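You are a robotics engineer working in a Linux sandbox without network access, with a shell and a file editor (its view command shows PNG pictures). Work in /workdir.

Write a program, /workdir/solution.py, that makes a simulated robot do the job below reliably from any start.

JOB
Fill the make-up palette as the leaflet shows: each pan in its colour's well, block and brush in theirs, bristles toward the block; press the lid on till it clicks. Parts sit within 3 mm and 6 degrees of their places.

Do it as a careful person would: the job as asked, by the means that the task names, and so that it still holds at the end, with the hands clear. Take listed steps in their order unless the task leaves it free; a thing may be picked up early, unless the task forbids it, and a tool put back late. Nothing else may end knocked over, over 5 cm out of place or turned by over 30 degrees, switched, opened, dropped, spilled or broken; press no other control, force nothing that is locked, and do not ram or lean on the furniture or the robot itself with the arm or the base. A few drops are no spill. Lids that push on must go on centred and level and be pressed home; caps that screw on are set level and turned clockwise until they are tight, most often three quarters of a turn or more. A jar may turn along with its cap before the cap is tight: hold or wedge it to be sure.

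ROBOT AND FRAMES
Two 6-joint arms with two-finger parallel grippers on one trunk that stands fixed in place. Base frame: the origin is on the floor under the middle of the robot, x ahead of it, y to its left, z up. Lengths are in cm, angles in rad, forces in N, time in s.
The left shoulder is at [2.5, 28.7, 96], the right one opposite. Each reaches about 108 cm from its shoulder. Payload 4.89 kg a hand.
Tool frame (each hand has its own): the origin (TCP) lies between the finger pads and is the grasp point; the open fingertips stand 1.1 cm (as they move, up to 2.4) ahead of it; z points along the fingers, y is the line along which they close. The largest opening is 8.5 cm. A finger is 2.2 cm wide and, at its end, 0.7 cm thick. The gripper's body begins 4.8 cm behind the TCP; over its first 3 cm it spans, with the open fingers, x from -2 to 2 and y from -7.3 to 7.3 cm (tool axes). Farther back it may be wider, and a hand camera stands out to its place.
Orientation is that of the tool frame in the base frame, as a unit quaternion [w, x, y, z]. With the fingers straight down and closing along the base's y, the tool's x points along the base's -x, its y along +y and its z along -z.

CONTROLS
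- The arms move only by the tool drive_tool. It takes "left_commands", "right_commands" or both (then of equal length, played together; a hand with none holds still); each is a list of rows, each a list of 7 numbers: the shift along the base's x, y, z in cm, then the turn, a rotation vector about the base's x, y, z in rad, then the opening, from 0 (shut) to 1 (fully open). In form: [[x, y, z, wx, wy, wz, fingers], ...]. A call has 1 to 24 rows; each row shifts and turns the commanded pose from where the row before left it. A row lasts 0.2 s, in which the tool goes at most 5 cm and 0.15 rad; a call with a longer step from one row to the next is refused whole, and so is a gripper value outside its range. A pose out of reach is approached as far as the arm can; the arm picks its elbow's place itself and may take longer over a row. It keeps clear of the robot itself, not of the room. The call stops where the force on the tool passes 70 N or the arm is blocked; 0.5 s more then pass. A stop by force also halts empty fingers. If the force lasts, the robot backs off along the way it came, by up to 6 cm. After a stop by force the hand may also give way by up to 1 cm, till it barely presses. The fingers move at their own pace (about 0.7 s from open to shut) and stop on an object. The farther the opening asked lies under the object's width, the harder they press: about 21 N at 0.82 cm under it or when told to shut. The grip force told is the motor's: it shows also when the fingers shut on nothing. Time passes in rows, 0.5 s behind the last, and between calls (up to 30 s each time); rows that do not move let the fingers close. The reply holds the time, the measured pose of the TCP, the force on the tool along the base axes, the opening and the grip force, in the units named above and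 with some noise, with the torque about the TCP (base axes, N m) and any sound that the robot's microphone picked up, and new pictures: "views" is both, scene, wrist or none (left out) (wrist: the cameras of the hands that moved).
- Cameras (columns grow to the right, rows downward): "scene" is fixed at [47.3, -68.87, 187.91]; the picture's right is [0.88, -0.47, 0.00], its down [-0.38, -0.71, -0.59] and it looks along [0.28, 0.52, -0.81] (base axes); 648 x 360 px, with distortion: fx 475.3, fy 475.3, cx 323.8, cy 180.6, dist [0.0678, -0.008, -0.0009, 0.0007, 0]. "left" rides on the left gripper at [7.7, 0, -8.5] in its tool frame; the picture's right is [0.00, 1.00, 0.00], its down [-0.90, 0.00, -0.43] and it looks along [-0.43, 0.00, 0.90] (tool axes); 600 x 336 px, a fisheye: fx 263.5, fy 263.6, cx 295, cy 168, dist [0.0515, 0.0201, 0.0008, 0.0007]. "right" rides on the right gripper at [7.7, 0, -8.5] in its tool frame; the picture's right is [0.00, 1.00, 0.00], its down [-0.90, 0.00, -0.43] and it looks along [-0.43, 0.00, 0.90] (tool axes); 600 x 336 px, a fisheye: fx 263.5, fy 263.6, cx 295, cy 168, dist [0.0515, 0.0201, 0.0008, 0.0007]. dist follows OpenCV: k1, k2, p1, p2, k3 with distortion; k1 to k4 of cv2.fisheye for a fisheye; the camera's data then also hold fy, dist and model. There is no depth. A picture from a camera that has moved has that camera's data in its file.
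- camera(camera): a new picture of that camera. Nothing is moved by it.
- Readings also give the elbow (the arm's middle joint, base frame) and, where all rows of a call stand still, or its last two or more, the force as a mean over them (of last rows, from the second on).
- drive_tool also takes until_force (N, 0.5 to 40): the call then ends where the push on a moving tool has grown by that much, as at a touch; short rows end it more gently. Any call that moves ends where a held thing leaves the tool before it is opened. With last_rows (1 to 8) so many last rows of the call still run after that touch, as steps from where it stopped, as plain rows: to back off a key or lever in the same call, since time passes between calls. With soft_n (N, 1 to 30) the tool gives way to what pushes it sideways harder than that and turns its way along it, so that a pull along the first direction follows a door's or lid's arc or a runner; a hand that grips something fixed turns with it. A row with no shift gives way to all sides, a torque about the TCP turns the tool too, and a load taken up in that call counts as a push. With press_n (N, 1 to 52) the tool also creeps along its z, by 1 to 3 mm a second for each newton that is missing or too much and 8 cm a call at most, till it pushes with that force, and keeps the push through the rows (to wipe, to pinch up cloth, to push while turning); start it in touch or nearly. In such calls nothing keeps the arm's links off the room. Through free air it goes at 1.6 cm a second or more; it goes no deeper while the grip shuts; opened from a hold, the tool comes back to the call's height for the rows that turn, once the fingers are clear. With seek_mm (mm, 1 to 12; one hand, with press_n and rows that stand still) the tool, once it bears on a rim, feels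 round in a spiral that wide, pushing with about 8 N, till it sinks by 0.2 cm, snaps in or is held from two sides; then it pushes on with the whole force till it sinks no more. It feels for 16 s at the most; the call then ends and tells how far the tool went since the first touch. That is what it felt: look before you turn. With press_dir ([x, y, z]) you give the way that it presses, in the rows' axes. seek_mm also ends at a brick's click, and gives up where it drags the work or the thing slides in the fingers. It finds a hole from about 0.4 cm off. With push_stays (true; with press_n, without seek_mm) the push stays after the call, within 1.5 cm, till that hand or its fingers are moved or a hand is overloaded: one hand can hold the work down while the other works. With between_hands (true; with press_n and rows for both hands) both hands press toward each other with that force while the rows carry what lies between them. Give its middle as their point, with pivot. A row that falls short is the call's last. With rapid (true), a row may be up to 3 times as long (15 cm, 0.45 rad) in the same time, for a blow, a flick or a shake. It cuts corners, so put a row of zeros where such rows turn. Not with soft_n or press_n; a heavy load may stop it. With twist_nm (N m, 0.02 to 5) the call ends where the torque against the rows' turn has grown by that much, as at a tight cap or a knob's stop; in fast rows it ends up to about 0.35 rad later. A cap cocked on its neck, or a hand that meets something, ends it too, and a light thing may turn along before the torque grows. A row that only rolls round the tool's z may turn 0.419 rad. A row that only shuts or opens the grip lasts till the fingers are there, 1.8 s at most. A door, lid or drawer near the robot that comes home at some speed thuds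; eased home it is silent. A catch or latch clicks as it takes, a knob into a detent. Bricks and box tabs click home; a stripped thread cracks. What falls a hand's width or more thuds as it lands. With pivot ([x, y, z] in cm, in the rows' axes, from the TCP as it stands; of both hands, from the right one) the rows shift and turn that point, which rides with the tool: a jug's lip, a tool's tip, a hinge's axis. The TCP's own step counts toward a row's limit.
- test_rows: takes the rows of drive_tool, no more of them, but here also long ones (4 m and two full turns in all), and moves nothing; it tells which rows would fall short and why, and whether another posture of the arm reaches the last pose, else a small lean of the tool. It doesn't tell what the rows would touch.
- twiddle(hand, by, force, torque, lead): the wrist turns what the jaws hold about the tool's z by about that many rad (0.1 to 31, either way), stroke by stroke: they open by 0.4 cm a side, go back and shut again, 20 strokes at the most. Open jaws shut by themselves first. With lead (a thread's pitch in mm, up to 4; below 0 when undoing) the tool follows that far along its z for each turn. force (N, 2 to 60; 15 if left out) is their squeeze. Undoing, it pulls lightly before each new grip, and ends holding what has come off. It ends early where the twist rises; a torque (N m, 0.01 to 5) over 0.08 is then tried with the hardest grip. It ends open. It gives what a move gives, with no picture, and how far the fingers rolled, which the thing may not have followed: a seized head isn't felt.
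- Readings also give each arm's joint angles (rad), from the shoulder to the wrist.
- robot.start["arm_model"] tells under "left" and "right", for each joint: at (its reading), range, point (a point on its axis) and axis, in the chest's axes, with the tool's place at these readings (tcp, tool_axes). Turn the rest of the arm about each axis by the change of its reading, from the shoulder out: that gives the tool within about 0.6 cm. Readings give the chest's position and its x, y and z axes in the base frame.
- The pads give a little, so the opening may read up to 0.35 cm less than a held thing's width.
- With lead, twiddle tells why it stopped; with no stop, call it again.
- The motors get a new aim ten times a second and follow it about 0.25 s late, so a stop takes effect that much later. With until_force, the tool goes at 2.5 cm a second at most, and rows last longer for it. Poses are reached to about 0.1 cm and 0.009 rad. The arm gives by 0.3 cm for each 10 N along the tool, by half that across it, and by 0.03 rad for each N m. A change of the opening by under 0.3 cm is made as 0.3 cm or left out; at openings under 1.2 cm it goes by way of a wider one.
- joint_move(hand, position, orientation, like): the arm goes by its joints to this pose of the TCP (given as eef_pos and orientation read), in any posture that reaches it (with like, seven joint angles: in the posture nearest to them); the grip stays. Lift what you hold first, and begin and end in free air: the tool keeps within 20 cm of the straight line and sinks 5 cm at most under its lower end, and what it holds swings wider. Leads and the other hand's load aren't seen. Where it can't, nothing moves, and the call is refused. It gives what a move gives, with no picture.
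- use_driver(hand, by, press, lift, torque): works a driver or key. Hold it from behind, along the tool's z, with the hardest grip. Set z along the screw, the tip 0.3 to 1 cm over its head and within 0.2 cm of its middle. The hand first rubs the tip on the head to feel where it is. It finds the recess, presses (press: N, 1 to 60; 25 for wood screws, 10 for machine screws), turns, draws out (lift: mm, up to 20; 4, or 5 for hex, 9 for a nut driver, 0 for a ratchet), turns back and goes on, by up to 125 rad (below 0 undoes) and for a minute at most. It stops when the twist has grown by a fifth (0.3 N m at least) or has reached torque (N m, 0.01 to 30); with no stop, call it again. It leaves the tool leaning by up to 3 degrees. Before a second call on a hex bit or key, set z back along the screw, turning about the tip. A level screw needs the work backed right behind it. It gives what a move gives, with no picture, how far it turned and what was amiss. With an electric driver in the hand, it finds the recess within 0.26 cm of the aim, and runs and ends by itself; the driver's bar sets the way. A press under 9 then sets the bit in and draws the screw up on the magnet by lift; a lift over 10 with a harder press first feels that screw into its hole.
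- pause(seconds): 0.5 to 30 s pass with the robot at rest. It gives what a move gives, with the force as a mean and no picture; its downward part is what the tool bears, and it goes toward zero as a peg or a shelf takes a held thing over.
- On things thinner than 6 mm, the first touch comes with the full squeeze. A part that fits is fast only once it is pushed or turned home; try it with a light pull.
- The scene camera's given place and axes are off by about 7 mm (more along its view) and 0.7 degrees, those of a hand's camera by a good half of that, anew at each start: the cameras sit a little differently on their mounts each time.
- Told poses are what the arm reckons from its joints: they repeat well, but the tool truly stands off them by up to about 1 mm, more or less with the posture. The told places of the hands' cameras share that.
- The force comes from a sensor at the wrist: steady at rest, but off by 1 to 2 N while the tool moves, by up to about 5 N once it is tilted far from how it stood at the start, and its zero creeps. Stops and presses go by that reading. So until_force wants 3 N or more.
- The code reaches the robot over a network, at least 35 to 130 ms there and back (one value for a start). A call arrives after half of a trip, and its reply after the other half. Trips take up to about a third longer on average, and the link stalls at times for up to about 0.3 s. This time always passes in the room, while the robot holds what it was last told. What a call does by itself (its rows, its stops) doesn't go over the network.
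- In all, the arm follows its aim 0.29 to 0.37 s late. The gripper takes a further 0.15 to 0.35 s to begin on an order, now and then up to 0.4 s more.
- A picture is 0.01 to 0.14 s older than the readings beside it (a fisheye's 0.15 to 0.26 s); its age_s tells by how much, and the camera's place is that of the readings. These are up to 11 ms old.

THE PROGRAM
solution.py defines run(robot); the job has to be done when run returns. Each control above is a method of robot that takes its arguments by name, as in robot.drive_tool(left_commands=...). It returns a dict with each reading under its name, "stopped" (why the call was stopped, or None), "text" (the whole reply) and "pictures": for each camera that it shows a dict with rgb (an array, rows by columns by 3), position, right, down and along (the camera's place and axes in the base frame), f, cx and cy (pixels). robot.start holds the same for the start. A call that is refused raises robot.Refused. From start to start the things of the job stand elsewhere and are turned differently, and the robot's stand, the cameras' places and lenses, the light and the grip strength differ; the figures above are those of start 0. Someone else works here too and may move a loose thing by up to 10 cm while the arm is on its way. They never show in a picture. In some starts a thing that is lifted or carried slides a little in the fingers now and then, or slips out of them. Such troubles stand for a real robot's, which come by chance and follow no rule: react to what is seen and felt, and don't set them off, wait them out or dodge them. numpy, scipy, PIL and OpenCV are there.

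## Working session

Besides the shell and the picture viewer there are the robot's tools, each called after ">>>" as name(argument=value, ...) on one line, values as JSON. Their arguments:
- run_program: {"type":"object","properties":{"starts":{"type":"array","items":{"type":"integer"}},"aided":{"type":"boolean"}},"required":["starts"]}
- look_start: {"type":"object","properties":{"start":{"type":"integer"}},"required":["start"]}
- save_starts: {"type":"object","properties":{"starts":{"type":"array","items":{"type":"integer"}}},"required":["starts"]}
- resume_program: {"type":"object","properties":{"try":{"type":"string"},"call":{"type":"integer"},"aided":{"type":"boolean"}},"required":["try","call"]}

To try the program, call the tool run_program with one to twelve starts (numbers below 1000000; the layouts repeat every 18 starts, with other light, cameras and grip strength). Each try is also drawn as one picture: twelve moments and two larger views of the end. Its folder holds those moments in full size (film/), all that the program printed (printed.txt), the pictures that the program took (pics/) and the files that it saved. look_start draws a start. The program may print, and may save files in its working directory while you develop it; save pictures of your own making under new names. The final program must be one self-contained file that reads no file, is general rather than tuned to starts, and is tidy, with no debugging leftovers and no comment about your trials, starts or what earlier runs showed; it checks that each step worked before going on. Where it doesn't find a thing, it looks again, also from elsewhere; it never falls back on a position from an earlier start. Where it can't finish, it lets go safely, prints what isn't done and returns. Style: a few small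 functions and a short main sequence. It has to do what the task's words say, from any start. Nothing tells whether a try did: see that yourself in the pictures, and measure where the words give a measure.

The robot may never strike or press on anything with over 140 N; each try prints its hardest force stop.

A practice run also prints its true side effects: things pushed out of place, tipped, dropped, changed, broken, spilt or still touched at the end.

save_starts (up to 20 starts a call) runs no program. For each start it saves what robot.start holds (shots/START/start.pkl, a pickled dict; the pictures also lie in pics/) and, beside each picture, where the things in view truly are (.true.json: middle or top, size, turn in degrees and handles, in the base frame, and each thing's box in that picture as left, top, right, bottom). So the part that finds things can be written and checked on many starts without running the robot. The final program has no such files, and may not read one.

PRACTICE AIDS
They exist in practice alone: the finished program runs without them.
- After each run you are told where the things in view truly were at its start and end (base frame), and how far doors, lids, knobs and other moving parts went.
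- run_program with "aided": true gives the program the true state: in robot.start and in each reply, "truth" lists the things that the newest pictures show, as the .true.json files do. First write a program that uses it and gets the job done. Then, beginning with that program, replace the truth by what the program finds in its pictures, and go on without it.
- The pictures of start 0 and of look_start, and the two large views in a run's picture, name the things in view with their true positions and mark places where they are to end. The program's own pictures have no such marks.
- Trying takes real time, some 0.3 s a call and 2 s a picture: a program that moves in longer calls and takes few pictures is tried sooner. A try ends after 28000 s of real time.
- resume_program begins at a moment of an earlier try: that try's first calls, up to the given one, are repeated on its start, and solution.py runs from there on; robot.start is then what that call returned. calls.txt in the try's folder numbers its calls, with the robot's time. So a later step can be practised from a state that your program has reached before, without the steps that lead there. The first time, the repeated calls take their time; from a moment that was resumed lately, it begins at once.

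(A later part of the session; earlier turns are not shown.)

```bash
cd /workdir/src; wc -l *.py; cat a_base.py b_see.py
```

```text
  121 a_base.py
   38 arm.py
  380 b_see.py
  158 c_scene.py
  167 d_arm.py
   37 dev.py
  110 e_plan.py
  281 f_steps.py
 1292 total
"""Fill the make-up palette as its leaflet shows and press the lid on.

Lengths are in cm and angles in degrees. A pose is a 4x4 matrix; a thing's own
frame has its origin in the middle of its underside.
"""
import itertools
from collections import namedtuple

import cv2
import numpy as np
from scipy.ndimage import gaussian_filter1d, grey_closing, maximum_filter, minimum_filter
from scipy.optimize import least_squares
from scipy.spatial.transform import Rotation

# ----------------------------------------------------------------- the things

LEAFLET_ROWS = (('black', 'brown', 'beige', 'white'),
                ('pink', 'red', 'orange', 'yellow'),
                ('purple', 'blue', 'teal', 'green'))
PANS = [name for row in LEAFLET_ROWS for name in row]
PARTS = PANS + ['brush', 'block']
TRAYS = ['left tray', 'right tray']
SIZE = {**dict.fromkeys(PANS, (2.8, 2.8, 1.3)), **dict.fromkeys(TRAYS, (16, 24, 1.27)),
        'block': (4, 4, 1.5), 'brush': (5, 1, 1.2), 'case': (24.4, 15.2, 1.2), 'lid': (24.4, 15.2, 2.4)}
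PLATE_TOP, PLATE_HALF, WELL_FLOOR, WELL_PLAY = 1.2, (11.85, 7.27), 0.7, 0.07
# Places in the case's frame: x, y, z and yaw. The brush's bristles point along its own x.
SEAT = {name: (3.8 - 4.4 * i, 4.4 - 4.4 * j, WELL_FLOOR, 0)
        for j, row in enumerate(LEAFLET_ROWS) for i, name in enumerate(row)}
SEAT.update(block=(8.6, 3.8, WELL_FLOOR, 0), brush=(8.6, -3.43, PLATE_TOP, 90), lid=(0, 0, 0.8, 0))
SAME_AFTER = {**dict.fromkeys(PANS + ['block'], 90), 'lid': 180, 'brush': 360}
PEGS, PEG_HALF, PEG_TOP = list(itertools.product((7.9, 9.3), (-1.3, -4.7))), (0.15, 0.3), 2.0
BRISTLE_TIP = 4.7
HANDLE_HALF, HANDLE_TOP = (2.5, 0.5), 3.75
TRAY_FLOOR, TRAY_WALL = 0.4, 0.4
LEAFLET_HALF_WIDTH, LEAFLET_LEAN = 21, 20
USUAL_TABLE = 74.0

# Red, green and blue as a share of the case's light plate.
COLOUR = {'black': (0.30, 0.31, 0.32), 'brown': (0.54, 0.39, 0.31), 'beige': (0.88, 0.76, 0.62),
          'white': (1.10, 1.14, 1.15), 'pink': (1.04, 0.74, 0.89), 'red': (0.86, 0.34, 0.37),
          'orange': (1.03, 0.63, 0.34), 'yellow': (0.96, 0.84, 0.30), 'purple': (0.64, 0.46, 0.88),
          'blue': (0.35, 0.50, 0.91), 'teal': (0.31, 0.69, 0.70), 'green': (0.43, 0.80, 0.46),
          'block': (1.05, 0.99, 0.86), 'bristles': (0.76, 0.55, 0.37), 'handle': (0.41, 0.34, 0.41)}


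# ------------------------------------------------------------------- geometry

def turn(axis, angle):
    return Rotation.from_euler(axis, angle, degrees=True).as_matrix()


def frame(place=(0, 0, 0), axes=np.eye(3)):
    pose = np.eye(4)
    pose[:3, :3], pose[:3, 3] = axes, place
    return pose


def flat(x, y, z, yaw=0):
    return frame((x, y, z), turn('z', yaw))


def nudge(step):
    """The pose of a shift and a rotation vector."""
    return frame(step[:3], Rotation.from_rotvec(step[3:6]).as_matrix())


def apply(pose, points):
    return np.asarray(points, float) @ pose[:3, :3].T + pose[:3, 3]


def inverse(pose):
    return frame(-pose[:3, 3] @ pose[:3, :3], pose[:3, :3].T)


def yaw_of(pose):
    return np.degrees(np.arctan2(pose[1, 0] - pose[0, 1], pose[0, 0] + pose[1, 1]))


def lean_of(pose):
    return np.degrees(np.arccos(min(pose[2, 2], 1)))


def distance(one, other):
    """Between two poses, in plan."""
    return np.linalg.norm(one[:2, 3] - other[:2, 3])


def wrap(angle, period=360):
    return (angle + period / 2) % period - period / 2


def grid(half_x, half_y, step):
    """Points of a plane, as an array of rows (y) by columns (x) by 3."""
    nx, ny = round(half_x / step), round(half_y / step)
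    x, y = np.meshgrid(np.arange(-nx, nx + 1) * step, np.arange(-ny, ny + 1) * step)
    return np.dstack([x, y, np.zeros_like(x)])


def outside(points, half, centre=(0, 0)):
    """How far points lie outside a rectangle, in plan; negative within."""
    over = np.abs(points[..., :2] - centre) - half[:2]
    return np.linalg.norm(np.maximum(over, 0), axis=-1) + np.minimum(over.max(-1), 0)


def rectangle(centre, half, spacing, corner=0.3, sign=1):
    """Points along a level rectangle's sides, each with its outward normal: n by 6."""
    edges = []
    for across, side in itertools.product((0, 1), (-1, 1)):
        reach = half[1 - across] - corner
        for along in np.linspace(-reach, reach, max(2, round(2 * reach / spacing) + 1)):
            edge = np.r_[centre, 0., 0, 0]
            edge[across] += side * half[across]
            edge[1 - across] += along
            edge[3 + across] = side * sign
            edges.append(edge)
    return np.array(edges)


def tip_length(gap):
    """How far the fingertips stand ahead of the TCP."""
    return np.interp(gap, (2.8, 4.3, 6.5, 8.5), (2.37, 2.19, 1.75, 1.05))
# ------------------------------------------------------------------- pictures

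class View:
    """A picture with its camera. `mount` is the error of the camera's seat, `white` the plate's colour."""

    def __init__(self, picture, mount=np.eye(4), white=200, tool=None, gap=0):
        self.lens, self.mount, self.white, self.tool, self.gap = picture, mount, white, tool, gap
        self.rgb = picture['rgb'].astype(np.float32)
        self.told = frame(picture['position'], np.array([picture[k] for k in ('right', 'down', 'along')]).T)

    def eye(self):
        return (self.told @ self.mount)[:3, 3]

    def spot(self, height):
        """The point at this height that the camera looks at."""
        return self.eye() + self.told[:3, 2] * (height - self.eye()[2]) / self.told[2, 2]

    def pixels(self, points):
        x, y, z = np.moveaxis(apply(inverse(self.told @ self.mount), points), -1, 0)
        lens, k = self.lens, self.lens['dist']
        if lens.get('model') == 'fisheye':
            radius = np.hypot(x, y) + 1e-9
            angle = np.minimum(np.arctan2(radius, z), 1.5)
            scale = angle * np.polyval([*k[::-1], 1], angle ** 2) / radius
            u, v = x * scale, y * scale
        else:
            x, y = x / z, y / z
            square = x * x + y * y
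            scale = np.polyval([k[4], k[1], k[0], 1], np.minimum(square, 2))
            u = x * scale + 2 * k[2] * x * y + k[3] * (square + 2 * x * x)
            v = y * scale + 2 * k[3] * x * y + k[2] * (square + 2 * y * y)
        return np.stack([lens['f'] * u + lens['cx'], lens['fy'] * v + lens['cy']], -1)

    def sample(self, pixels):
        where = pixels.astype(np.float32).reshape(len(pixels), -1, 2)
        colours = cv2.remap(self.rgb, where, None, cv2.INTER_CUBIC, borderMode=cv2.BORDER_REPLICATE)
        return ((np.maximum(colours, 0) + 8) / self.white).astype(np.float32).reshape(*pixels.shape[:-1], 3)

    def colours(self, points):
        return self.sample(self.pixels(points))

    def sees(self, points):
        """Which points lie in the picture and not behind the camera's own fingers."""
        pixels, size = self.pixels(points), np.array(self.rgb.shape[1::-1])
        seen = ((pixels > 3) & (pixels < size - 4)).all(-1) & (np.linalg.norm(pixels - size / 2, axis=-1) < 305)
        if self.tool is None:
            return seen
        eye = apply(inverse(self.tool), self.eye())
        ray = apply(inverse(self.tool), points) - eye
        for face in (1.2, -1.2):
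            share = (face - eye[0]) / np.minimum(ray[..., 0], -1e-6)
            side = np.abs(eye[1] + share * ray[..., 1]) - self.gap / 2
            back = tip_length(self.gap) + 0.15 - eye[2] - share * ray[..., 2]
            finger = (back > 0) & (side > -0.15) & (side < 1.1 + 0.35 * back)
            seen &= ~((share < 1) & (finger | (back > 3.7)))
        return seen


def likeness(colours, name, spread=0.13):
    """From 1 for a named colour in any usual light to 0 for another one."""
    red, green, blue = np.moveaxis(np.log(colours / COLOUR[name]), -1, 0)
    hue = ((red - green) ** 2 + (blue - green) ** 2) / spread ** 2
    return np.exp(-0.5 * (hue + ((red + green + blue) / 3 / 0.55) ** 2))


def warmth(colours):
    """About 0 on white things and 1 on the wooden table."""
    return np.log(colours[..., 0] / colours[..., 2]) / 0.4


# -------------------------------------------------------------- fitting edges
# Each of the first functions turns colour profiles, taken across an edge from
# within, into a signal that rises where the edge lies.

def darker(profiles):
    return -profiles.mean(-1)


def lighter(profiles):
    return np.minimum(profiles.mean(-1), 0.6)


def warmer(profiles):
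    return 0.3 * np.clip(warmth(profiles), 0, 1)


def dark_line(profiles):
    shade = np.log(profiles.mean(-1))
    return 0.25 * np.cumsum(np.maximum(grey_closing(shade, (1, 29)) - shade, 0), axis=1)


def leaving(colour):
    """The edge of a face of this colour, whatever lies beyond it."""
    def signal(profiles):
        change = np.log(profiles / colour)
        shade = change.mean(-1, keepdims=True)
        return 0.3 * np.tanh(np.linalg.norm(change - 0.4 * shade, axis=-1) / 0.45)
    return signal


def find_edges(view, pose, edges, signal, reach):
    """Look up to `reach` to either side of a model's edge points for the edge in the picture.

    Gives the model's points that were found, their pixels and the edge's normals there.
    """
    points, normals = apply(pose, edges[:, :3]), edges[:, 3:] @ pose[:3, :3].T
    at = view.pixels(points)
    along = view.pixels(points + 0.01 * np.cross(pose[:3, 2], normals)) - at
    along /= np.linalg.norm(along, axis=1, keepdims=True) + 1e-12
    across = along[:, ::-1] * (1, -1)
    scale = ((view.pixels(points + 0.01 * normals) - at) * across).sum(1) / 0.01
    across *= np.sign(scale)[:, None]
    limit = np.clip(reach * np.abs(scale), 2, 25)
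    steps = np.arange(-limit.max() - 5, limit.max() + 5, 0.25)
    lines = at[:, None] + steps[:, None] * across[:, None]
    profiles = sum(view.sample(lines + k * along[:, None]) for k in (-1.5, 0, 1.5)) / 3
    slope = 4 * gaussian_filter1d(signal(profiles), 2.0, axis=1, order=1)
    peaks = (slope == maximum_filter(slope, (1, 5))) & (np.abs(steps) <= limit[:, None])
    best, rows = np.where(peaks, slope, 0).argmax(1).clip(1, len(steps) - 2), np.arange(len(at))
    before, top, after = (slope[rows, best + k] for k in (-1, 0, 1))
    offset = steps[best] + 0.125 * (before - after) / np.minimum(before - 2 * top + after, -1e-6)
    good = peaks[rows, best] & (top > 0.012) & view.sees(points)
    return edges[good, :3], (at + offset[:, None] * across)[good], across[good]


def misfit(view, pose, found):
    """How far, in pixels, the found edges lie outside the model's."""
    points, pixels, normals = found
    return ((pixels - view.pixels(apply(pose, points))) * normals).sum(1)


LEVEL = np.array([1, 1, 0, 0, 0, 0.3])
SPACE = np.array([1, 1, 1, 0.3, 0.3, 0.3])
IN_FINGERS = np.array([0.2, 0.03, 0.05, 0.003, 0.02, 0.003])


def fit(views, guess, model, reaches, doubt=LEVEL):
    """Move a model until its edges lie on the pictures'. Gives its pose and the share that fits.

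    `model(view, pose)` lists edges with their signals. `doubt` is how far the guess may be off in
    its three shifts and three turns (rad). Blur makes all edges seem a little farther in or out;
    that much is fitted along.
    """
    x = np.zeros(7)
    for reach in reaches:
        pose = guess @ nudge(x[:6] * doubt)
        wanted = [(view, edges, signal) for view in views for edges, signal in model(view, pose)]
        found = [(view, find_edges(view, pose, edges, signal, reach)) for view, edges, signal in wanted]

        def errors(x):
            return np.concatenate([misfit(view, guess @ nudge(x[:6] * doubt), hits) - x[6] for view, hits in found])

        x = least_squares(lambda x: np.r_[soften(errors(x), 0.4 + 3 * reach), x], x).x
    pose = guess @ nudge(x[:6] * doubt)
    visible = sum(max(view.sees(apply(pose, edges[:, :3])).sum(), 0.3 * len(edges)) for view, edges, _ in wanted)
    return pose, (np.abs(errors(x)) < 1.2).sum() / visible


def soften(errors, scale):
    """Residuals whose squares grow only slowly beyond `scale`, so that strays count little."""
    return np.sign(errors) * scale * np.sqrt(np.log1p((errors / scale) ** 2))


# --------------------------------------------------------------------- models

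def silhouette(view, pose, half, bottom, top, spacing, corner):
    """A box's outline: the foot of the sides that face the camera and the top of the others."""
    edges = rectangle((0, 0, top), half, spacing, corner)
    edges[((apply(inverse(pose), view.eye()) - edges[:, :3]) * edges[:, 3:]).sum(1) > 0, 2] = bottom
    return edges


def face_colour(view, pose, height):
    return np.median(view.colours(apply(pose, grid(0.7, 0.7, 0.1) + (0, 0, height))), axis=(0, 1))


def pan_model(view, pose):
    return [(rectangle((0, 0, 1.3), (1.315, 1.315), 0.2), leaving(face_colour(view, pose, 1.3)))]


def block_model(view, pose):
    return [(rectangle((0, 0, 1.42), (1.9, 1.9), 0.25, 0.5), leaving(face_colour(view, pose, 1.5)))]


def brush_model(view, pose):
    return [(silhouette(view, pose, (2.48, 0.48), 0.05, 1.15, 0.2, 0.2), lighter)]


def lid_model(view, pose):
    return [(rectangle((0, 0, 0.1), (12.15, 7.55), 0.4, 1.3), dark_line),
            (silhouette(view, pose, HANDLE_HALF, 2.45, HANDLE_TOP - 0.05, 0.15, 0.25), lighter)]


def tray_model(view, pose):
    return [(silhouette(view, pose, (8, 12), 0.3, 1.2, 0.5, 1.8), warmer)]


def case_model(filled=()):
    """The light plate's outline and its empty wells."""
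    edges = [rectangle((0, 0, PLATE_TOP), PLATE_HALF, 0.6, corner=1.2)]
    for name in PANS + ['block']:
        if name not in filled:
            half = (SIZE[name][0] + WELL_PLAY) / 2
            edges.append(rectangle((*SEAT[name][:2], PLATE_TOP), (half, half), 0.5, corner=0.4, sign=-1))
    return lambda view, pose: [(np.vstack(edges), darker)]


MODEL = {**dict.fromkeys(PANS, pan_model), **dict.fromkeys(TRAYS, tray_model),
         'block': block_model, 'brush': brush_model, 'lid': lid_model}


# ------------------------------------------------------------------ searching

def plane(centre, half, height, step):
    return grid(*half, step) + (*centre[:2], height)


def spun(image, yaw, flags=0):
    """A map of the table turned about its middle."""
    size = np.array(image.shape[1::-1])
    spin = cv2.getRotationMatrix2D(tuple((size - 1) / 2), float(yaw), 1)
    return cv2.warpAffine(image, spin, tuple(size), flags=cv2.INTER_LINEAR | flags, borderMode=cv2.BORDER_REPLICATE)


def search(views, points, skip, maps, patterns, yaws, height):
    """Slide and turn patterns over a level plane as the views show it. Gives the best score and pose.

    `maps(colours)` gives one map for each of `patterns(local points)`. A pattern is a pair of masks:
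    where its map should be high and where low. `skip` marks points that belong to other things.
    `height` is that of the plane above the thing's underside.
    """
    step = points[0, 1, 0] - points[0, 0, 0]
    seen = [view.sees(points) & ~skip for view in views]
    layers = sum(np.array(maps(view.colours(points))) * mask for view, mask in zip(views, seen))
    layers, known = np.float32(layers / np.maximum(sum(seen), 1)), np.float32(sum(seen) > 0)
    around = grid(23, 23, step)
    radius = np.linalg.norm(around[np.any(patterns(around), axis=(0, 1))], axis=-1).max()
    kernels = [[np.float32(mask / mask.sum()) for mask in masks] for masks in patterns(grid(radius, radius, step))]

    def mean(layer, kernel):
        total, share = (cv2.filter2D(image, -1, kernel, borderType=cv2.BORDER_CONSTANT) for image in (layer, known))
        return total / np.maximum(share, 1e-3), share

    best = -1, None
    for yaw in yaws:
        score = 1
        for layer, pair in zip(layers, kernels):
            (high, share), (low, other) = (mean(layer, spun(kernel, -yaw)) for kernel in pair)
            score = score * np.maximum(high - low, 0) * np.clip(np.minimum(share, other) / 0.8, 0, 1) ** 2
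        if score.max() > best[0]:
            best = score.max(), flat(*points.reshape(-1, 3)[score.argmax()] - (0, 0, height), yaw)
    return best


def search_case(view, points, yaws):
    """The best match of the light plate with its dark wells and rim, as score and pose."""
    step = points[0, 1, 0] - points[0, 0, 0]
    shade, seen = view.colours(points).min(-1), view.sees(points)
    shade[~seen] = np.median(shade)
    shade -= cv2.GaussianBlur(shade, (0, 0), 3 / step)
    local = grid(14.5, 14.5, step)
    rim = outside(local, PLATE_HALF)
    wells = np.min([outside(local, np.array(SIZE[name]) / 2, SEAT[name][:2]) for name in PANS + ['block']], axis=0)
    plate, inside = cv2.GaussianBlur(np.float32((rim < 0) & (wells > 0)), (0, 0), 1), rim < 0.3
    pattern, best = (plate - plate[inside].mean()) * inside, (-1, None)
    for yaw in yaws:
        match, energy = (cv2.filter2D(image, -1, spun(np.float32(kernel), -yaw), borderType=cv2.BORDER_CONSTANT)
                         for image, kernel in ((shade, pattern), (shade ** 2, inside)))
        score = match / np.sqrt((energy + 0.003 * inside.sum()) * (pattern ** 2).sum())
        if score.max() > best[0]:
            best = score.max(), flat(*points.reshape(-1, 3)[score.argmax()] - (0, 0, PLATE_TOP), yaw)
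    return best


def wood(colours):
    return np.clip(warmth(colours), 0, 1)


def search_tray(views, points, skip):
    def patterns(local):
        rim = outside(local, (8, 12))
        return [((rim > 0) & (rim < 1.5), (rim < 0) & (rim > -1.5))]

    return search(views, points, skip, lambda colours: [wood(colours)], patterns, range(-90, 90, 3), 1.0)


def search_leaflet(views, points, skip):
    """The leaflet's foot is a long line with wood before it and beside both ends. Its x points back."""
    def patterns(local):
        back, along = local[..., 0], local[..., 1]
        front, foot, span = np.abs(back + 0.6) < 0.6, np.abs(back - 0.6) < 0.6, np.abs(along) < LEAFLET_HALF_WIDTH
        ends = [np.abs(along - side * LEAFLET_HALF_WIDTH) < 2 for side in (-1, 1)]
        return [(front & span, foot & span)] + [(foot & end & ~span, foot & end & span) for end in ends]

    score, pose = search(views, points, skip, lambda colours: [wood(colours)] * 3, patterns, range(-20, 21), 0)
    return score ** (1 / 3), pose


def darkness(colours):
    """How much darker than their surroundings narrow things are; glints on them don't count."""
    shade = minimum_filter(np.log(colours.mean(-1)), 3)
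    return np.clip(grey_closing(shade, 17) - shade, 0, 0.8)


def search_brush(views, points, skip):
    def patterns(local):
        handle, tuft = outside(local, (2.4, 0.45)), outside(local, (0.5, 0.35), (BRISTLE_TIP - 0.6, 0))
        return [(handle < 0, (handle > 0.6) & (handle < 1.4)), (tuft < 0, (tuft > 0.4) & (tuft < 1))]

    return search(views, points, skip, lambda colours: [darkness(colours), likeness(colours, 'bristles', 0.1)],
                  patterns, range(-180, 180, 8), SIZE['brush'][2] / 2)


def search_lid(views, points, skip):
    """The clear lid is found by its purple handle."""
    def patterns(local):
        handle = outside(local, HANDLE_HALF)
        return [(handle < 0, (handle > 0.6) & (handle < 1.6))] * 2

    return search(views, points, skip, lambda colours: [darkness(colours), likeness(colours, 'handle')],
                  patterns, range(-90, 90, 3), HANDLE_TOP - 0.3)


def squareness(shade, size):
    """High in the middle of an upright square, `size` pixels wide, with four edges and a plain inside."""
    length, inner, sides = round(0.75 * size), (round(0.68 * size),) * 2, []
    for axis in (0, 1):
        mean = cv2.blur(shade, (1, length) if axis else (length, 1))
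        slope = np.linalg.norm(np.roll(mean, 1, axis) - np.roll(mean, -1, axis), axis=-1)
        slope = maximum_filter(slope, (1, 3) if axis else (3, 1))
        sides += [np.roll(slope, side * round(size / 2), axis) for side in (-1, 1)]
    edge = 4 / sum(1 / (side + 1e-3) for side in sides)
    spread = np.sqrt(np.maximum(cv2.blur(shade ** 2, inner) - cv2.blur(shade, inner) ** 2, 0).sum(-1))
    return edge / (edge + 0.1 + 2 * spread)


def search_squares(view, points, zones, names):
    """For each of these pans, or for the block: the best square of its colour in each zone, as name, score and pose."""
    size = round(0.96 * SIZE[names[0]][0] / (points[0, 1, 0] - points[0, 0, 0]))
    colours, yaws = view.colours(points), np.arange(-45, 45, 6)
    shade = np.log(colours + 0.06)
    scores = np.array([spun(squareness(spun(shade, yaw), size), yaw, cv2.WARP_INVERSE_MAP) for yaw in yaws])
    whole = cv2.blur(np.float32(view.sees(points)), (size, size), borderType=cv2.BORDER_CONSTANT) > 0.97
    best, face = scores.max(0) * whole, cv2.blur(colours, (size // 2,) * 2)
    for name in names:
        for score in best * np.sqrt(likeness(face, name)) * zones:
            row, column = np.unravel_index(score.argmax(), score.shape)
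            yaw = yaws[scores[:, row, column].argmax()]
            yield name, score[row, column], flat(*points[row, column] - (0, 0, SIZE[name][2]), yaw)


def calibrate(views, case):
    """Fit a hand camera's mount to several of its pictures of the empty case, whose height is known.

    Gives the mount, the case's pose and the number of pictures that agree.
    """
    model, found = case_model(), {}
    near = plane(case[:3, 3], (16, 16), case[2, 3] + PLATE_TOP, 0.25)
    for view in views:
        guess = search_case(view, near, yaw_of(case) + np.arange(-3, 4))[1]
        pose, share = fit([view], guess, model, (0.6, 0.4, 0.2), SPACE)
        if share > 0.7 and distance(pose, case) < 5:
            found[view] = find_edges(view, pose, *model(view, pose)[0], 0.15)

    def errors(x):
        for view in views:
            view.mount = nudge(x[:6])
        return [misfit(view, case @ flat(x[6], x[7], 0, x[8]), hits) - x[9] for view, hits in found.items()]

    def residuals(x):
        return np.concatenate(errors(x) + [x * (1, 1, 1, 50, 50, 50, 0.01, 0.01, 0.01, 1)])

    x = least_squares(residuals, least_squares(residuals, np.zeros(10)).x, loss='cauchy', f_scale=0.6).x
    agreeing = sum(np.median(np.abs(misses)) < 0.7 for misses in errors(x))
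    return nudge(x[:6]), case @ flat(x[6], x[7], 0, x[8]), agreeing


def plate_colour(views, case):
    points = apply(case, rectangle((0, 0, PLATE_TOP), (11.35, 6.7), 0.5)[:, :3])
    return np.median(np.vstack([(view.colours(points) * view.white)[view.sees(points)] for view in views]), axis=0)
```

```bash
cd /workdir/src; cat c_scene.py d_arm.py
```

```text
# ---------------------------------------------------------------- the table top

class Scene:
    """Where each thing was last seen, and what is already in its place."""

    def __init__(self):
        self.height, self.poses, self.sightings, self.seated = USUAL_TABLE, {}, {}, set()
        self.spots = np.zeros((0, 3))

    def seat(self, name):
        return self.poses['case'] @ flat(*SEAT[name])

    def off_seat(self, name, pose):
        """How far (cm) and by what angle a pose is from the thing's place."""
        offset = inverse(self.seat(name)) @ pose
        return np.linalg.norm(offset[:3, 3]), max(abs(wrap(yaw_of(offset), SAME_AFTER[name])), lean_of(offset))

    def within(self, points, names, margin=0.0):
        hit = np.zeros(points.shape[:-1], bool)
        for name in self.poses.keys() & names:
            local = apply(inverse(self.poses[name]), points)
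            if name == 'leaflet':
                hit |= (local[..., 0] > 0.5) & (np.abs(local[..., 1]) < LEAFLET_HALF_WIDTH + 0.3 * local[..., 0] - 1)
            else:
                hit |= outside(local, np.array(SIZE[name]) / 2) < margin
        return hit

    def support(self, point):
        """The height of what a part lies on there."""
        for names, rise in ((TRAYS, TRAY_FLOOR), (['case'], PLATE_TOP), (['lid'], SIZE['lid'][2])):
            if self.within(point, names):
                return self.height + rise
        return self.height

    def obstacles(self, name, points):
        """How far points are from one thing. Heights are better known than places, so they count more."""
        pose = self.seat(name) if name in self.seated else self.poses[name]
        local = apply(inverse(pose), points)
        if name == 'leaflet':
            front = local[:, 2] * np.tan(np.radians(LEAFLET_LEAN)) - local[:, 0]
            return np.maximum(front, np.abs(local[:, 1]) - LEAFLET_HALF_WIDTH) - 0.3

        def box(half, top, centre=(0, 0)):
            return np.maximum(outside(local, half, centre), 3 * (local[:, 2] - top))

        half, top = np.array(SIZE[name]) / 2, SIZE[name][2]
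        if name in TRAYS:
            rim = outside(local, half - 1.5) - 1.5
            wall = np.maximum(np.abs(rim + TRAY_WALL / 2) - TRAY_WALL / 2, 3 * (local[:, 2] - top))
            return np.minimum(wall, box(half, TRAY_FLOOR - 0.1))
        if name == 'case':
            return np.min([box(half, top - 0.15)] + [box(PEG_HALF, PEG_TOP, peg) + 0.2 for peg in PEGS], axis=0)
        if name == 'lid':
            return np.minimum(box(half, top), box(HANDLE_HALF, HANDLE_TOP))
        if name == 'brush':
            return box((BRISTLE_TIP / 2 + half[0] / 2, half[1]), top, (BRISTLE_TIP / 2 - half[0] / 2, 0))
        return box(half, top)

    def clearance(self, points, but=None):
        """The least distance from points to the table or to anything on it, except one thing."""
        gaps = [self.obstacles(name, points).min() for name in self.poses if name != but]
        return min(gaps + [3 * (points[:, 2].min() - self.height + 0.1)])

    def find_fixtures(self, views):
        """The leaflet, the trays and the lid, and the bare spots of table where a part can be put down."""
        case = self.poses['case'][:3, 3]

        def area(shift, half, height, step=0.25):
            points = plane(case + (*shift, 0), half, self.height + height, step)
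            return points, self.within(points, ['case'], 0.3)

        self.keep('leaflet', *search_leaflet(views, *area((12, 0), (14, 45), 0)), least=0.25)
        for name, side in zip(TRAYS, (1, -1)):
            score, pose = search_tray(views, *area((-3, 28 * side), (30, 27), 1))
            self.keep(name, score, fit(views, pose, tray_model, (0.8, 0.4, 0.2))[0], least=0.4)
        for view in views:
            pose = search_lid([view], *area(view.spot(self.height)[:2] - case[:2], (20, 29), HANDLE_TOP - 0.3, 0.2))[1]
            pose, share = fit([view], pose, lid_model, (1, 0.5, 0.3, 0.15))
            if self.keep('lid', share, pose, least=0.55):
                break
        points, _ = area((-10, 0), (24, 45), 0, 1)
        bare = np.max([(np.abs(warmth(view.colours(points)) - 1.05) < 0.45) & view.sees(points) for view in views], axis=0)
        self.spots = points[::2, ::2][minimum_filter(bare, 7, mode='constant')[::2, ::2]]

    def keep(self, name, score, pose, least):
        log('keep', name, f'{score:.2f}', pstr(pose), terr(name, pose))  # dev
        if score >= least:
            self.poses[name] = pose
        return score >= least

    def candidates(self, view, half, names):
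        """Likely places of these parts in one view, as name, score and pose."""
        for group in ([name for name in names if name in PANS], ['block'], ['brush']):
            if group and group[0] in names:
                height = self.height + TRAY_FLOOR / 2 + mark(group[0])
                points = plane(view.spot(height), half, height, 0.2 if group == ['brush'] else 0.1)
                skip = self.within(points, ['leaflet']) | self.within(points, self.seated, 0.3)
                if group == ['brush']:
                    score, pose = search_brush([view], points, skip)
                    yield 'brush', 1.4 * score, pose
                else:
                    case = self.within(points, ['case'])
                    yield from search_squares(view, points, np.array([case, ~case]) & ~skip, group)

    def rest(self, name, view, pose):
        """Slide a pose along the line of sight until the part lies on what is beneath it."""
        point = apply(pose, (0, 0, mark(name)))
        ray = (view.eye() - point) / (view.eye() - point)[2]
        return flat(*ray * (self.support(point) - pose[2, 3])) @ pose

    def find_parts(self, views, half, names):
        """Note where the views show these parts, up to `half` from their middles. Gives those that they show."""
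        sighted = {name: [] for name in names}
        for view in views:
            for name, score, pose in self.candidates(view, half, names):
                if score > 0.15:
                    reaches = (0.7,) * (name == 'brush') + (0.4, 0.2, 0.1)
                    pose, share = fit([view], self.rest(name, view, pose), MODEL[name], reaches)
                    known = name in self.poses and distance(pose, self.poses[name]) < 1.5
                    if share > 0.75 or not self.within(pose[:3, 3], ['case']):
                        sighted[name].append((score * share * plainness(view, pose, name) + 0.15 * known, view, pose))
        found = []
        for name, sightings in sighted.items():
            score, _, pose = max(sightings, key=lambda sighting: sighting[0], default=(0, 0, 0))
            if score > (0.35 if name in self.poses or name == 'white' else 0.2):
                self.note(name, pose, [view for _, view, other in sightings if distance(other, pose) < 1.5])
                found.append(name)
            log(' part', name, f'{score:.2f}', *((pstr(self.poses[name]), terr(name, self.poses[name])) if name in found else ('-',)))  # dev
            DEV['score'] = {**DEV.get('score', {}), name: score}  # dev
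        return found

    def note(self, name, pose, views):
        """Fit a part to these views and to earlier ones; two of them tell whether it lies flat."""
        earlier = self.sightings.get(name, []) if name in self.poses and distance(pose, self.poses[name]) < 1.5 else []
        self.sightings[name] = (earlier + views)[-3:]
        self.poses[name] = pose
        if len(self.sightings[name]) > 1:
            free, share = fit(self.sightings[name], pose, MODEL[name], (0.6, 0.4, 0.2, 0.1), SPACE)
            if share > 0.8 and name != 'brush' and (lean_of(free) > 12 or abs(free[2, 3] - pose[2, 3]) > 0.6):
                self.poses[name] = free

    def forget(self, name):
        self.poses.pop(name, None)
        self.sightings.pop(name, None)
        self.seated.discard(name)


def mark(name):
    """The height of what a search goes by: the brush's middle and the others' top."""
    return SIZE[name][2] / (2 if name == 'brush' else 1)


def plainness(view, pose, name):
    """The share of a pan's or the block's top that has one colour; an empty well has a dot in it."""
    if name == 'brush':
        return 1
    face = np.log(view.colours(apply(pose, grid(*[0.36 * SIZE[name][0]] * 2, 0.1) + (0, 0, SIZE[name][2]))))
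    return np.mean(np.abs(face - np.median(face, axis=(0, 1))).max(-1) < 0.25) ** 2
# ------------------------------------------------------------------- the arms

DOWN = turn('y', 180)
FULL_OPENING = 8.52
TRAVEL = 5.0


class Trouble(Exception):
    """A step didn't work as meant."""


def tool_axes(yaw, tilt, roll=0):
    """Fingers down; tilted, they point along `yaw` and the camera sinks."""
    return turn('ZYX', (yaw, -tilt, roll)) @ DOWN


def hand_points(gap):
    """Points on the fingers, the knuckles, the body and the camera, in the tool frame."""
    tip, sides = tip_length(gap), (-1, 1)
    fingers = [(x, side * (gap / 2 + share * thick), tip - back)
               for back, thick in ((0, 0.7), (0.4, 0.8), (0.8, 0.9), (1.4, 1.1), (3, 1.7), (4.5, 3.2))
               for x in np.linspace(-1.1, 1.1, 5) for share in (0, 0.5, 1) for side in sides]
    knuckles = [(2 * x, side * (6.35 + 0.11 * gap), z) for x in sides for side in sides for z in (-5.5, -7.8)]
    body = [(4.2 * np.cos(a), 4.2 * np.sin(a), z) for a in np.arange(8) * np.pi / 4 for z in (-7, -14, -22)]
    camera = [(x, y, -7.3) for x in (6, 9.5) for y in (-2, 0, 2)]
    return np.array(fingers + knuckles + body + camera)


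def raised(pose, by):
    return flat(0, 0, by) @ pose


class Arm:
    def __init__(self, robot, side, scene):
        self.robot, self.side, self.scene = robot, side, scene
        self.reading, self.opening, self.partner = robot.start, 1.0, None
        self.mount, self.white = np.eye(4), 200
        self.camera = inverse(self.pose()) @ View(robot.start['pictures'][side]).told
        model = robot.start['arm_model'][side]
        points, axes = np.array(model['point']), np.array(model['axis'])

        def link(one, other, axis):
            return np.linalg.norm(np.cross(points[one] - points[other], axes[axis]))

        self.shoulder = points[0] + robot.start['chest position']
        self.span, self.wrist = link(3, 1, 1) + link(4, 3, 1), link(5, 6, 6)
        self.offset, self.hand = (points[5] - points[0]) @ axes[1], abs((model['tcp'] - points[5]) @ axes[6])
        self.outward = 1 if side == 'left' else -1

    def pose(self):
        w, x, y, z = self.reading[self.side + '_orientation']
        return frame(self.reading[self.side + '_eef_pos'], Rotation.from_quat((x, y, z, w)).as_matrix())

    def gap(self):
        return self.reading[self.side + '_finger_gap']

    def holds(self, width):
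        return width - 0.45 < self.gap() < width + 0.25 and self.reading[self.side + '_finger_force'] > 1

    def heading(self, pose):
        x, y, _ = pose[:3, 3] - self.hand * pose[:3, 2] - self.shoulder
        return np.degrees(np.arctan2(y, x) - np.arcsin(self.offset / max(np.hypot(x, y), 20)))

    def reaches(self, pose):
        """Whether the arm gets there without stretching out fully or winding up its wrist."""
        heading = self.heading(pose)
        elbow_axis = np.array([-np.sin(np.radians(heading)), np.cos(np.radians(heading)), 0])
        wrist = np.cross(pose[:3, 2], elbow_axis)
        wrist /= np.linalg.norm(wrist)
        arm = pose[:3, 3] - self.hand * pose[:3, 2] - self.wrist * wrist - self.offset * elbow_axis - self.shoulder
        return np.linalg.norm(arm) < self.span - 1.3 and abs(wrap(yaw_of(pose @ frame(axes=DOWN)) - heading)) < 150

    def angles(self, pose):
        """Yaw, tilt and roll, with the yaw counted the way that the wrist winds."""
        yaw, pitch, roll = Rotation.from_matrix(pose[:3, :3] @ DOWN).as_euler('ZYX', degrees=True)
        return np.array([self.heading(pose) + wrap(yaw - self.heading(pose)), -pitch, roll])

    def line(self, start, end, step=4.5):
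        """Poses from one to another, a row apart."""
        first, last = (np.r_[pose[:3, 3], self.angles(pose)] for pose in (start, end))
        count = int(max(np.linalg.norm((last - first)[:3]) / step, np.linalg.norm((last - first)[3:]) / 7.5)) + 1
        return [frame(row[:3], tool_axes(*row[3:])) for row in np.linspace(first, last, count + 1)[1:]]

    def drive(self, poses, rest=0, picture=False, **options):
        """Go through poses, a row each, then stand for `rest` rows. Gives why it stopped early, or None."""
        rows = []
        for before, after in zip([self.pose()] + poses, poses):
            spin = Rotation.from_matrix(after[:3, :3] @ before[:3, :3].T).as_rotvec()
            rows.append([*(after - before)[:3, 3].tolist(), *spin.tolist(), self.opening])
        rows += [[0, 0, 0, 0, 0, 0, self.opening]] * rest
        for first in range(0, len(rows), 24):
            if picture and first + 24 >= len(rows):
                options['views'] = 'wrist'
            self.reading = self.robot.drive_tool(**{self.side + '_commands': rows[first:first + 24]}, **options)
            if self.reading['stopped']:
                return self.reading['stopped']

    def set_gap(self, gap):
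        self.opening = float(min(gap / FULL_OPENING, 1))
        self.drive([], rest=1)

    def view(self):
        return View(self.reading['pictures'][self.side], self.mount, self.white, self.pose(), self.gap())

    def snap(self):
        self.drive([], rest=1, picture=True)
        return self.view()

    def lifted(self, pose, height):
        """The pose, raised if need be until the hand is that far above the table."""
        lowest = apply(pose, hand_points(self.gap()))[:, 2].min()
        return raised(pose, max(self.scene.height + height - lowest, 0))

    def route(self, goal, height):
        """Up, across and down; nearer to the robot where the leaflet is in the way."""
        start, hand = self.pose(), hand_points(max(self.gap(), self.opening * FULL_OPENING))
        ends = [self.lifted(pose, height) for pose in (start, goal)]
        for back in (0, 6, 12, 18):
            corners = [start, ends[0]] + [flat(-back, 0, 0) @ pose for pose in ends] + [ends[1], goal]
            poses = [pose for one, other in zip(corners, corners[1:]) if not np.allclose(one, other)
                     for pose in self.line(one, other)]
            points = np.vstack([apply(pose, hand) for pose in poses + [goal]])
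            clear = 'leaflet' not in self.scene.poses or self.scene.obstacles('leaflet', points).min() > 0
            if clear and all(self.reaches(pose) for pose in poses[1:-1]):
                break
        return poses

    def go(self, goal, height=TRAVEL, picture=False):
        self.partner.park()
        return self.travel(goal, height, picture)

    def travel(self, goal, height=TRAVEL, picture=False):
        """Go to a pose over everything on the table and check that the hand got there."""
        for _ in range(2):
            stopped = self.drive(self.route(goal, height), rest=3 * picture, picture=picture)
            if stopped:
                raise Trouble(f'the {self.side} hand was stopped: {stopped}')
            error = inverse(goal) @ self.pose()
            if np.linalg.norm(error[:3, 3]) < 0.5 and np.linalg.norm(error[:3, :3] - np.eye(3)) < 0.06:
                return self.view() if picture else None
            log('short', self.side, mstr(error), self.angles(goal).round(), goal[:3, 3].round(1))  # dev
        raise Trouble(f'the {self.side} hand fell short')

    def vantage(self, point, away, yaw=0, tilt=0):
        """A free pose from which the camera looks at a point, as near to this yaw and tilt as there is."""
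        hand = hand_points(FULL_OPENING)
        choices = itertools.product(range(-60, 61, 15), range(0, 50, 5), (0, 3, 6, 10))
        for swing, more, farther in sorted(choices, key=lambda choice: abs(choice[0]) / 2 + choice[1] + 2 * choice[2]):
            axes = tool_axes(yaw + swing, tilt + more)
            pose = frame(point - axes @ apply(self.camera, (0, 0, away + farther)), axes)
            points = apply(pose, hand)
            if self.reaches(pose) and points[:, 2].min() > self.scene.height + 4.2 and self.scene.clearance(points) > 1:
                return pose
        raise Trouble(f'the {self.side} hand has no view of {np.round(point[:2])}')

    def look(self, point, away, yaw=0, tilt=0):
        self.opening = 1.0
        return self.go(self.vantage(np.asarray(point), away, yaw, tilt), picture=True)

    def park(self):
        goal = frame((48, 42 * self.outward, self.scene.height + 22), tool_axes(0, 0))
        if distance(self.pose(), goal) > 3:
            self.travel(goal)

    def lower(self, goal, force, step):
        """Move slowly to a pose. Tells whether the hand met something first."""
        return bool(self.drive(self.line(self.pose(), goal, step), until_force=force))
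```

```bash
cd /workdir/src; cat e_plan.py
```

```text
# ------------------------------------------------------------------- planning

# `tool` is the tool in the thing's frame once it is held, `skew` how the thing turns as the fingers shut.
Grip = namedtuple('Grip', 'tool skew width opening cost')
Stance = namedtuple('Stance', 'cost arm grip pose')
Move = namedtuple('Move', 'cost arm grip source target final')
HOVER = 3.2


def make_grips(yaw, centre, height, width, cost, twist=0, roll=0):
    """One way to hold a thing, at all tilts. The fingertips' lowest corner is at `height`."""
    spread = width / np.cos(np.radians(twist)) + 2.2 * abs(np.tan(np.radians(twist))) + 0.02 * abs(roll)
    height += (spread / 2 + 0.7) * abs(np.sin(np.radians(roll)))
    skew = frame((*centre, 0.6), turn('ZX', (twist, roll))) @ flat(-centre[0], -centre[1], -0.6)
    for tilt, play in itertools.product(range(0, 41, 5), (0.9, 0.5)):
        axes, corner = tool_axes(0, tilt), np.array([0.026 * tilt - 1.1, 0, height])
        tool = flat(*centre, 0, yaw) @ frame(corner - axes @ (1.1, 0, tip_length(width)), axes)
        strain = 0.02 * tilt + 0.05 * max(tilt - 20, 0) + 1.5 * (play < 0.8) + 0.06 * abs(twist) + 0.15 * abs(roll)
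        yield Grip(tool, skew, width, spread + play, cost + strain)


def grips(name, final):
    """The ways to hold a thing, easiest first; with `final`, those fit to set it into its place."""
    width = SIZE[name][1]
    if name == 'lid':
        ways = [(0, (0, 0), 2.6, 2 * HANDLE_HALF[1], 0)]
    elif name == 'brush' and final:
        ways = [(yaw, (0.43, 0), 0.2, width, 0) for yaw in (0, 180)]
    elif name == 'brush':
        ways = [(yaw, (along, 0), 0.2, width, 0.3 * abs(along), twist, roll) for yaw in (0, 180)
                for along in (-1.3, 0, 1.3) for twist in (-35, -20, 0, 20, 35) for roll in (-15, 0, 15)]
        ways += [(yaw, (0, 0), 0.9, width, 3) for yaw in (0, 180)]
        ways += [(yaw, (1.1, aside), 0.2, BRISTLE_TIP + 2.5, 6) for yaw in (90, -90) for aside in (-0.5, 0, 0.5)]
    elif final:
        ways = [(0, (0, 0), 0.58, width, 0), (0, (0, 0), 0.95, width, 4 if name in PANS else 1.5)]
    else:
        ways = [(0, (along, 0), height, width, 2 * abs(along) + 4 * (height > 0.9), twist)
                for along in (-0.7, 0, 0.7) for height in (0.3, 0.95) for twist in (-20, 0, 20)]
    return sorted((grip for way in ways for grip in make_grips(*way)), key=lambda grip: grip.cost)


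def variants(name, pose):
    return [pose @ flat(0, 0, 0, yaw) for yaw in range(0, 360, SAME_AFTER[name])]


def cheapest(options):
    return min(filter(None, options), key=lambda option: option.cost, default=None)


def stance(arm, name, pose, grip, taking, banned=()):
    """How the arm best takes the thing at a pose with this grip, or lets it go there."""
    options = []
    for variant in variants(name, pose):
        tool = variant @ grip.skew @ grip.tool if taking else variant @ grip.tool
        tried = any(np.abs(tool - other).max() < 0.2 for other in banned)
        if not tried and arm.reaches(tool) and arm.reaches(raised(tool, HOVER)):
            room = arm.scene.clearance(apply(tool, hand_points(grip.opening if taking else grip.width + 0.5)), but=name)
            if room > 0.05:
                winding = abs(arm.angles(tool)[0] - arm.heading(tool)) / 200
                options.append(Stance(6 * max(0.5 - room, 0) + winding, arm, grip, variant))
    return cheapest(options)


def direct(name, pose, endings, banned=()):
    """The best single move from a pose into the thing's place."""
    best = None
    for end in endings:
        if not best or end.cost + end.grip.cost < best.cost:
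            start = stance(end.arm, name, pose, end.grip, True, banned)
            if start:
                move = Move(end.grip.cost + start.cost + end.cost, end.arm, end.grip, start.pose, end.pose, True)
                best = cheapest([best, move])
    return best


def bare_spot(arms, name):
    """A spot of table with room all round that both arms reach well."""
    scene = arms[0].scene
    room = np.min([scene.obstacles(other, scene.spots) for other in scene.poses if other != name], axis=0)
    stretch = np.max([np.linalg.norm(scene.spots[:, :2] - arm.shoulder[:2], axis=1) for arm in arms], axis=0)
    return scene.spots[np.argmin(stretch + 12 * np.maximum(6 - room, 0))]


def relay(arms, name, endings, banned):
    """The best move to a bare spot from where a second move ends in the thing's place."""
    scene, best = arms[0].scene, None
    stops = [flat(*bare_spot(arms, name), yaw_of(scene.seat(name)) + yaw) for yaw in range(0, SAME_AFTER[name], 30)]
    onward = [1.5 + getattr(direct(name, stop, endings), 'cost', 20) for stop in stops]
    for grip, arm in itertools.product(grips(name, False), arms):
        if best and grip.cost + min(onward) > best.cost:
            break
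        start = stance(arm, name, scene.poses[name], grip, True, banned)
        for stop, later in zip(stops, onward):
            end = start and stance(arm, name, stop, grip, False)
            if end:
                best = cheapest([best, Move(grip.cost + start.cost + end.cost + later, arm, grip, start.pose, end.pose, False)])
    return best


def plan(arms, name, banned):
    """The next move of a thing: into its place, or to a spot from where that is easier."""
    scene = arms[0].scene
    endings = [end for grip in grips(name, True) for arm in arms if (end := stance(arm, name, scene.seat(name), grip, False))]
    best = direct(name, scene.poses[name], endings, banned) if lean_of(scene.poses[name]) < 12 else None
    easiest = min((end.cost + end.grip.cost for end in endings), default=0)
    if name != 'lid' and (not best or best.cost > easiest + 2):
        best = cheapest([best, relay(arms, name, endings, banned)])
    if not best:
        raise Trouble(f'no way to take the {name}')
    return best
```

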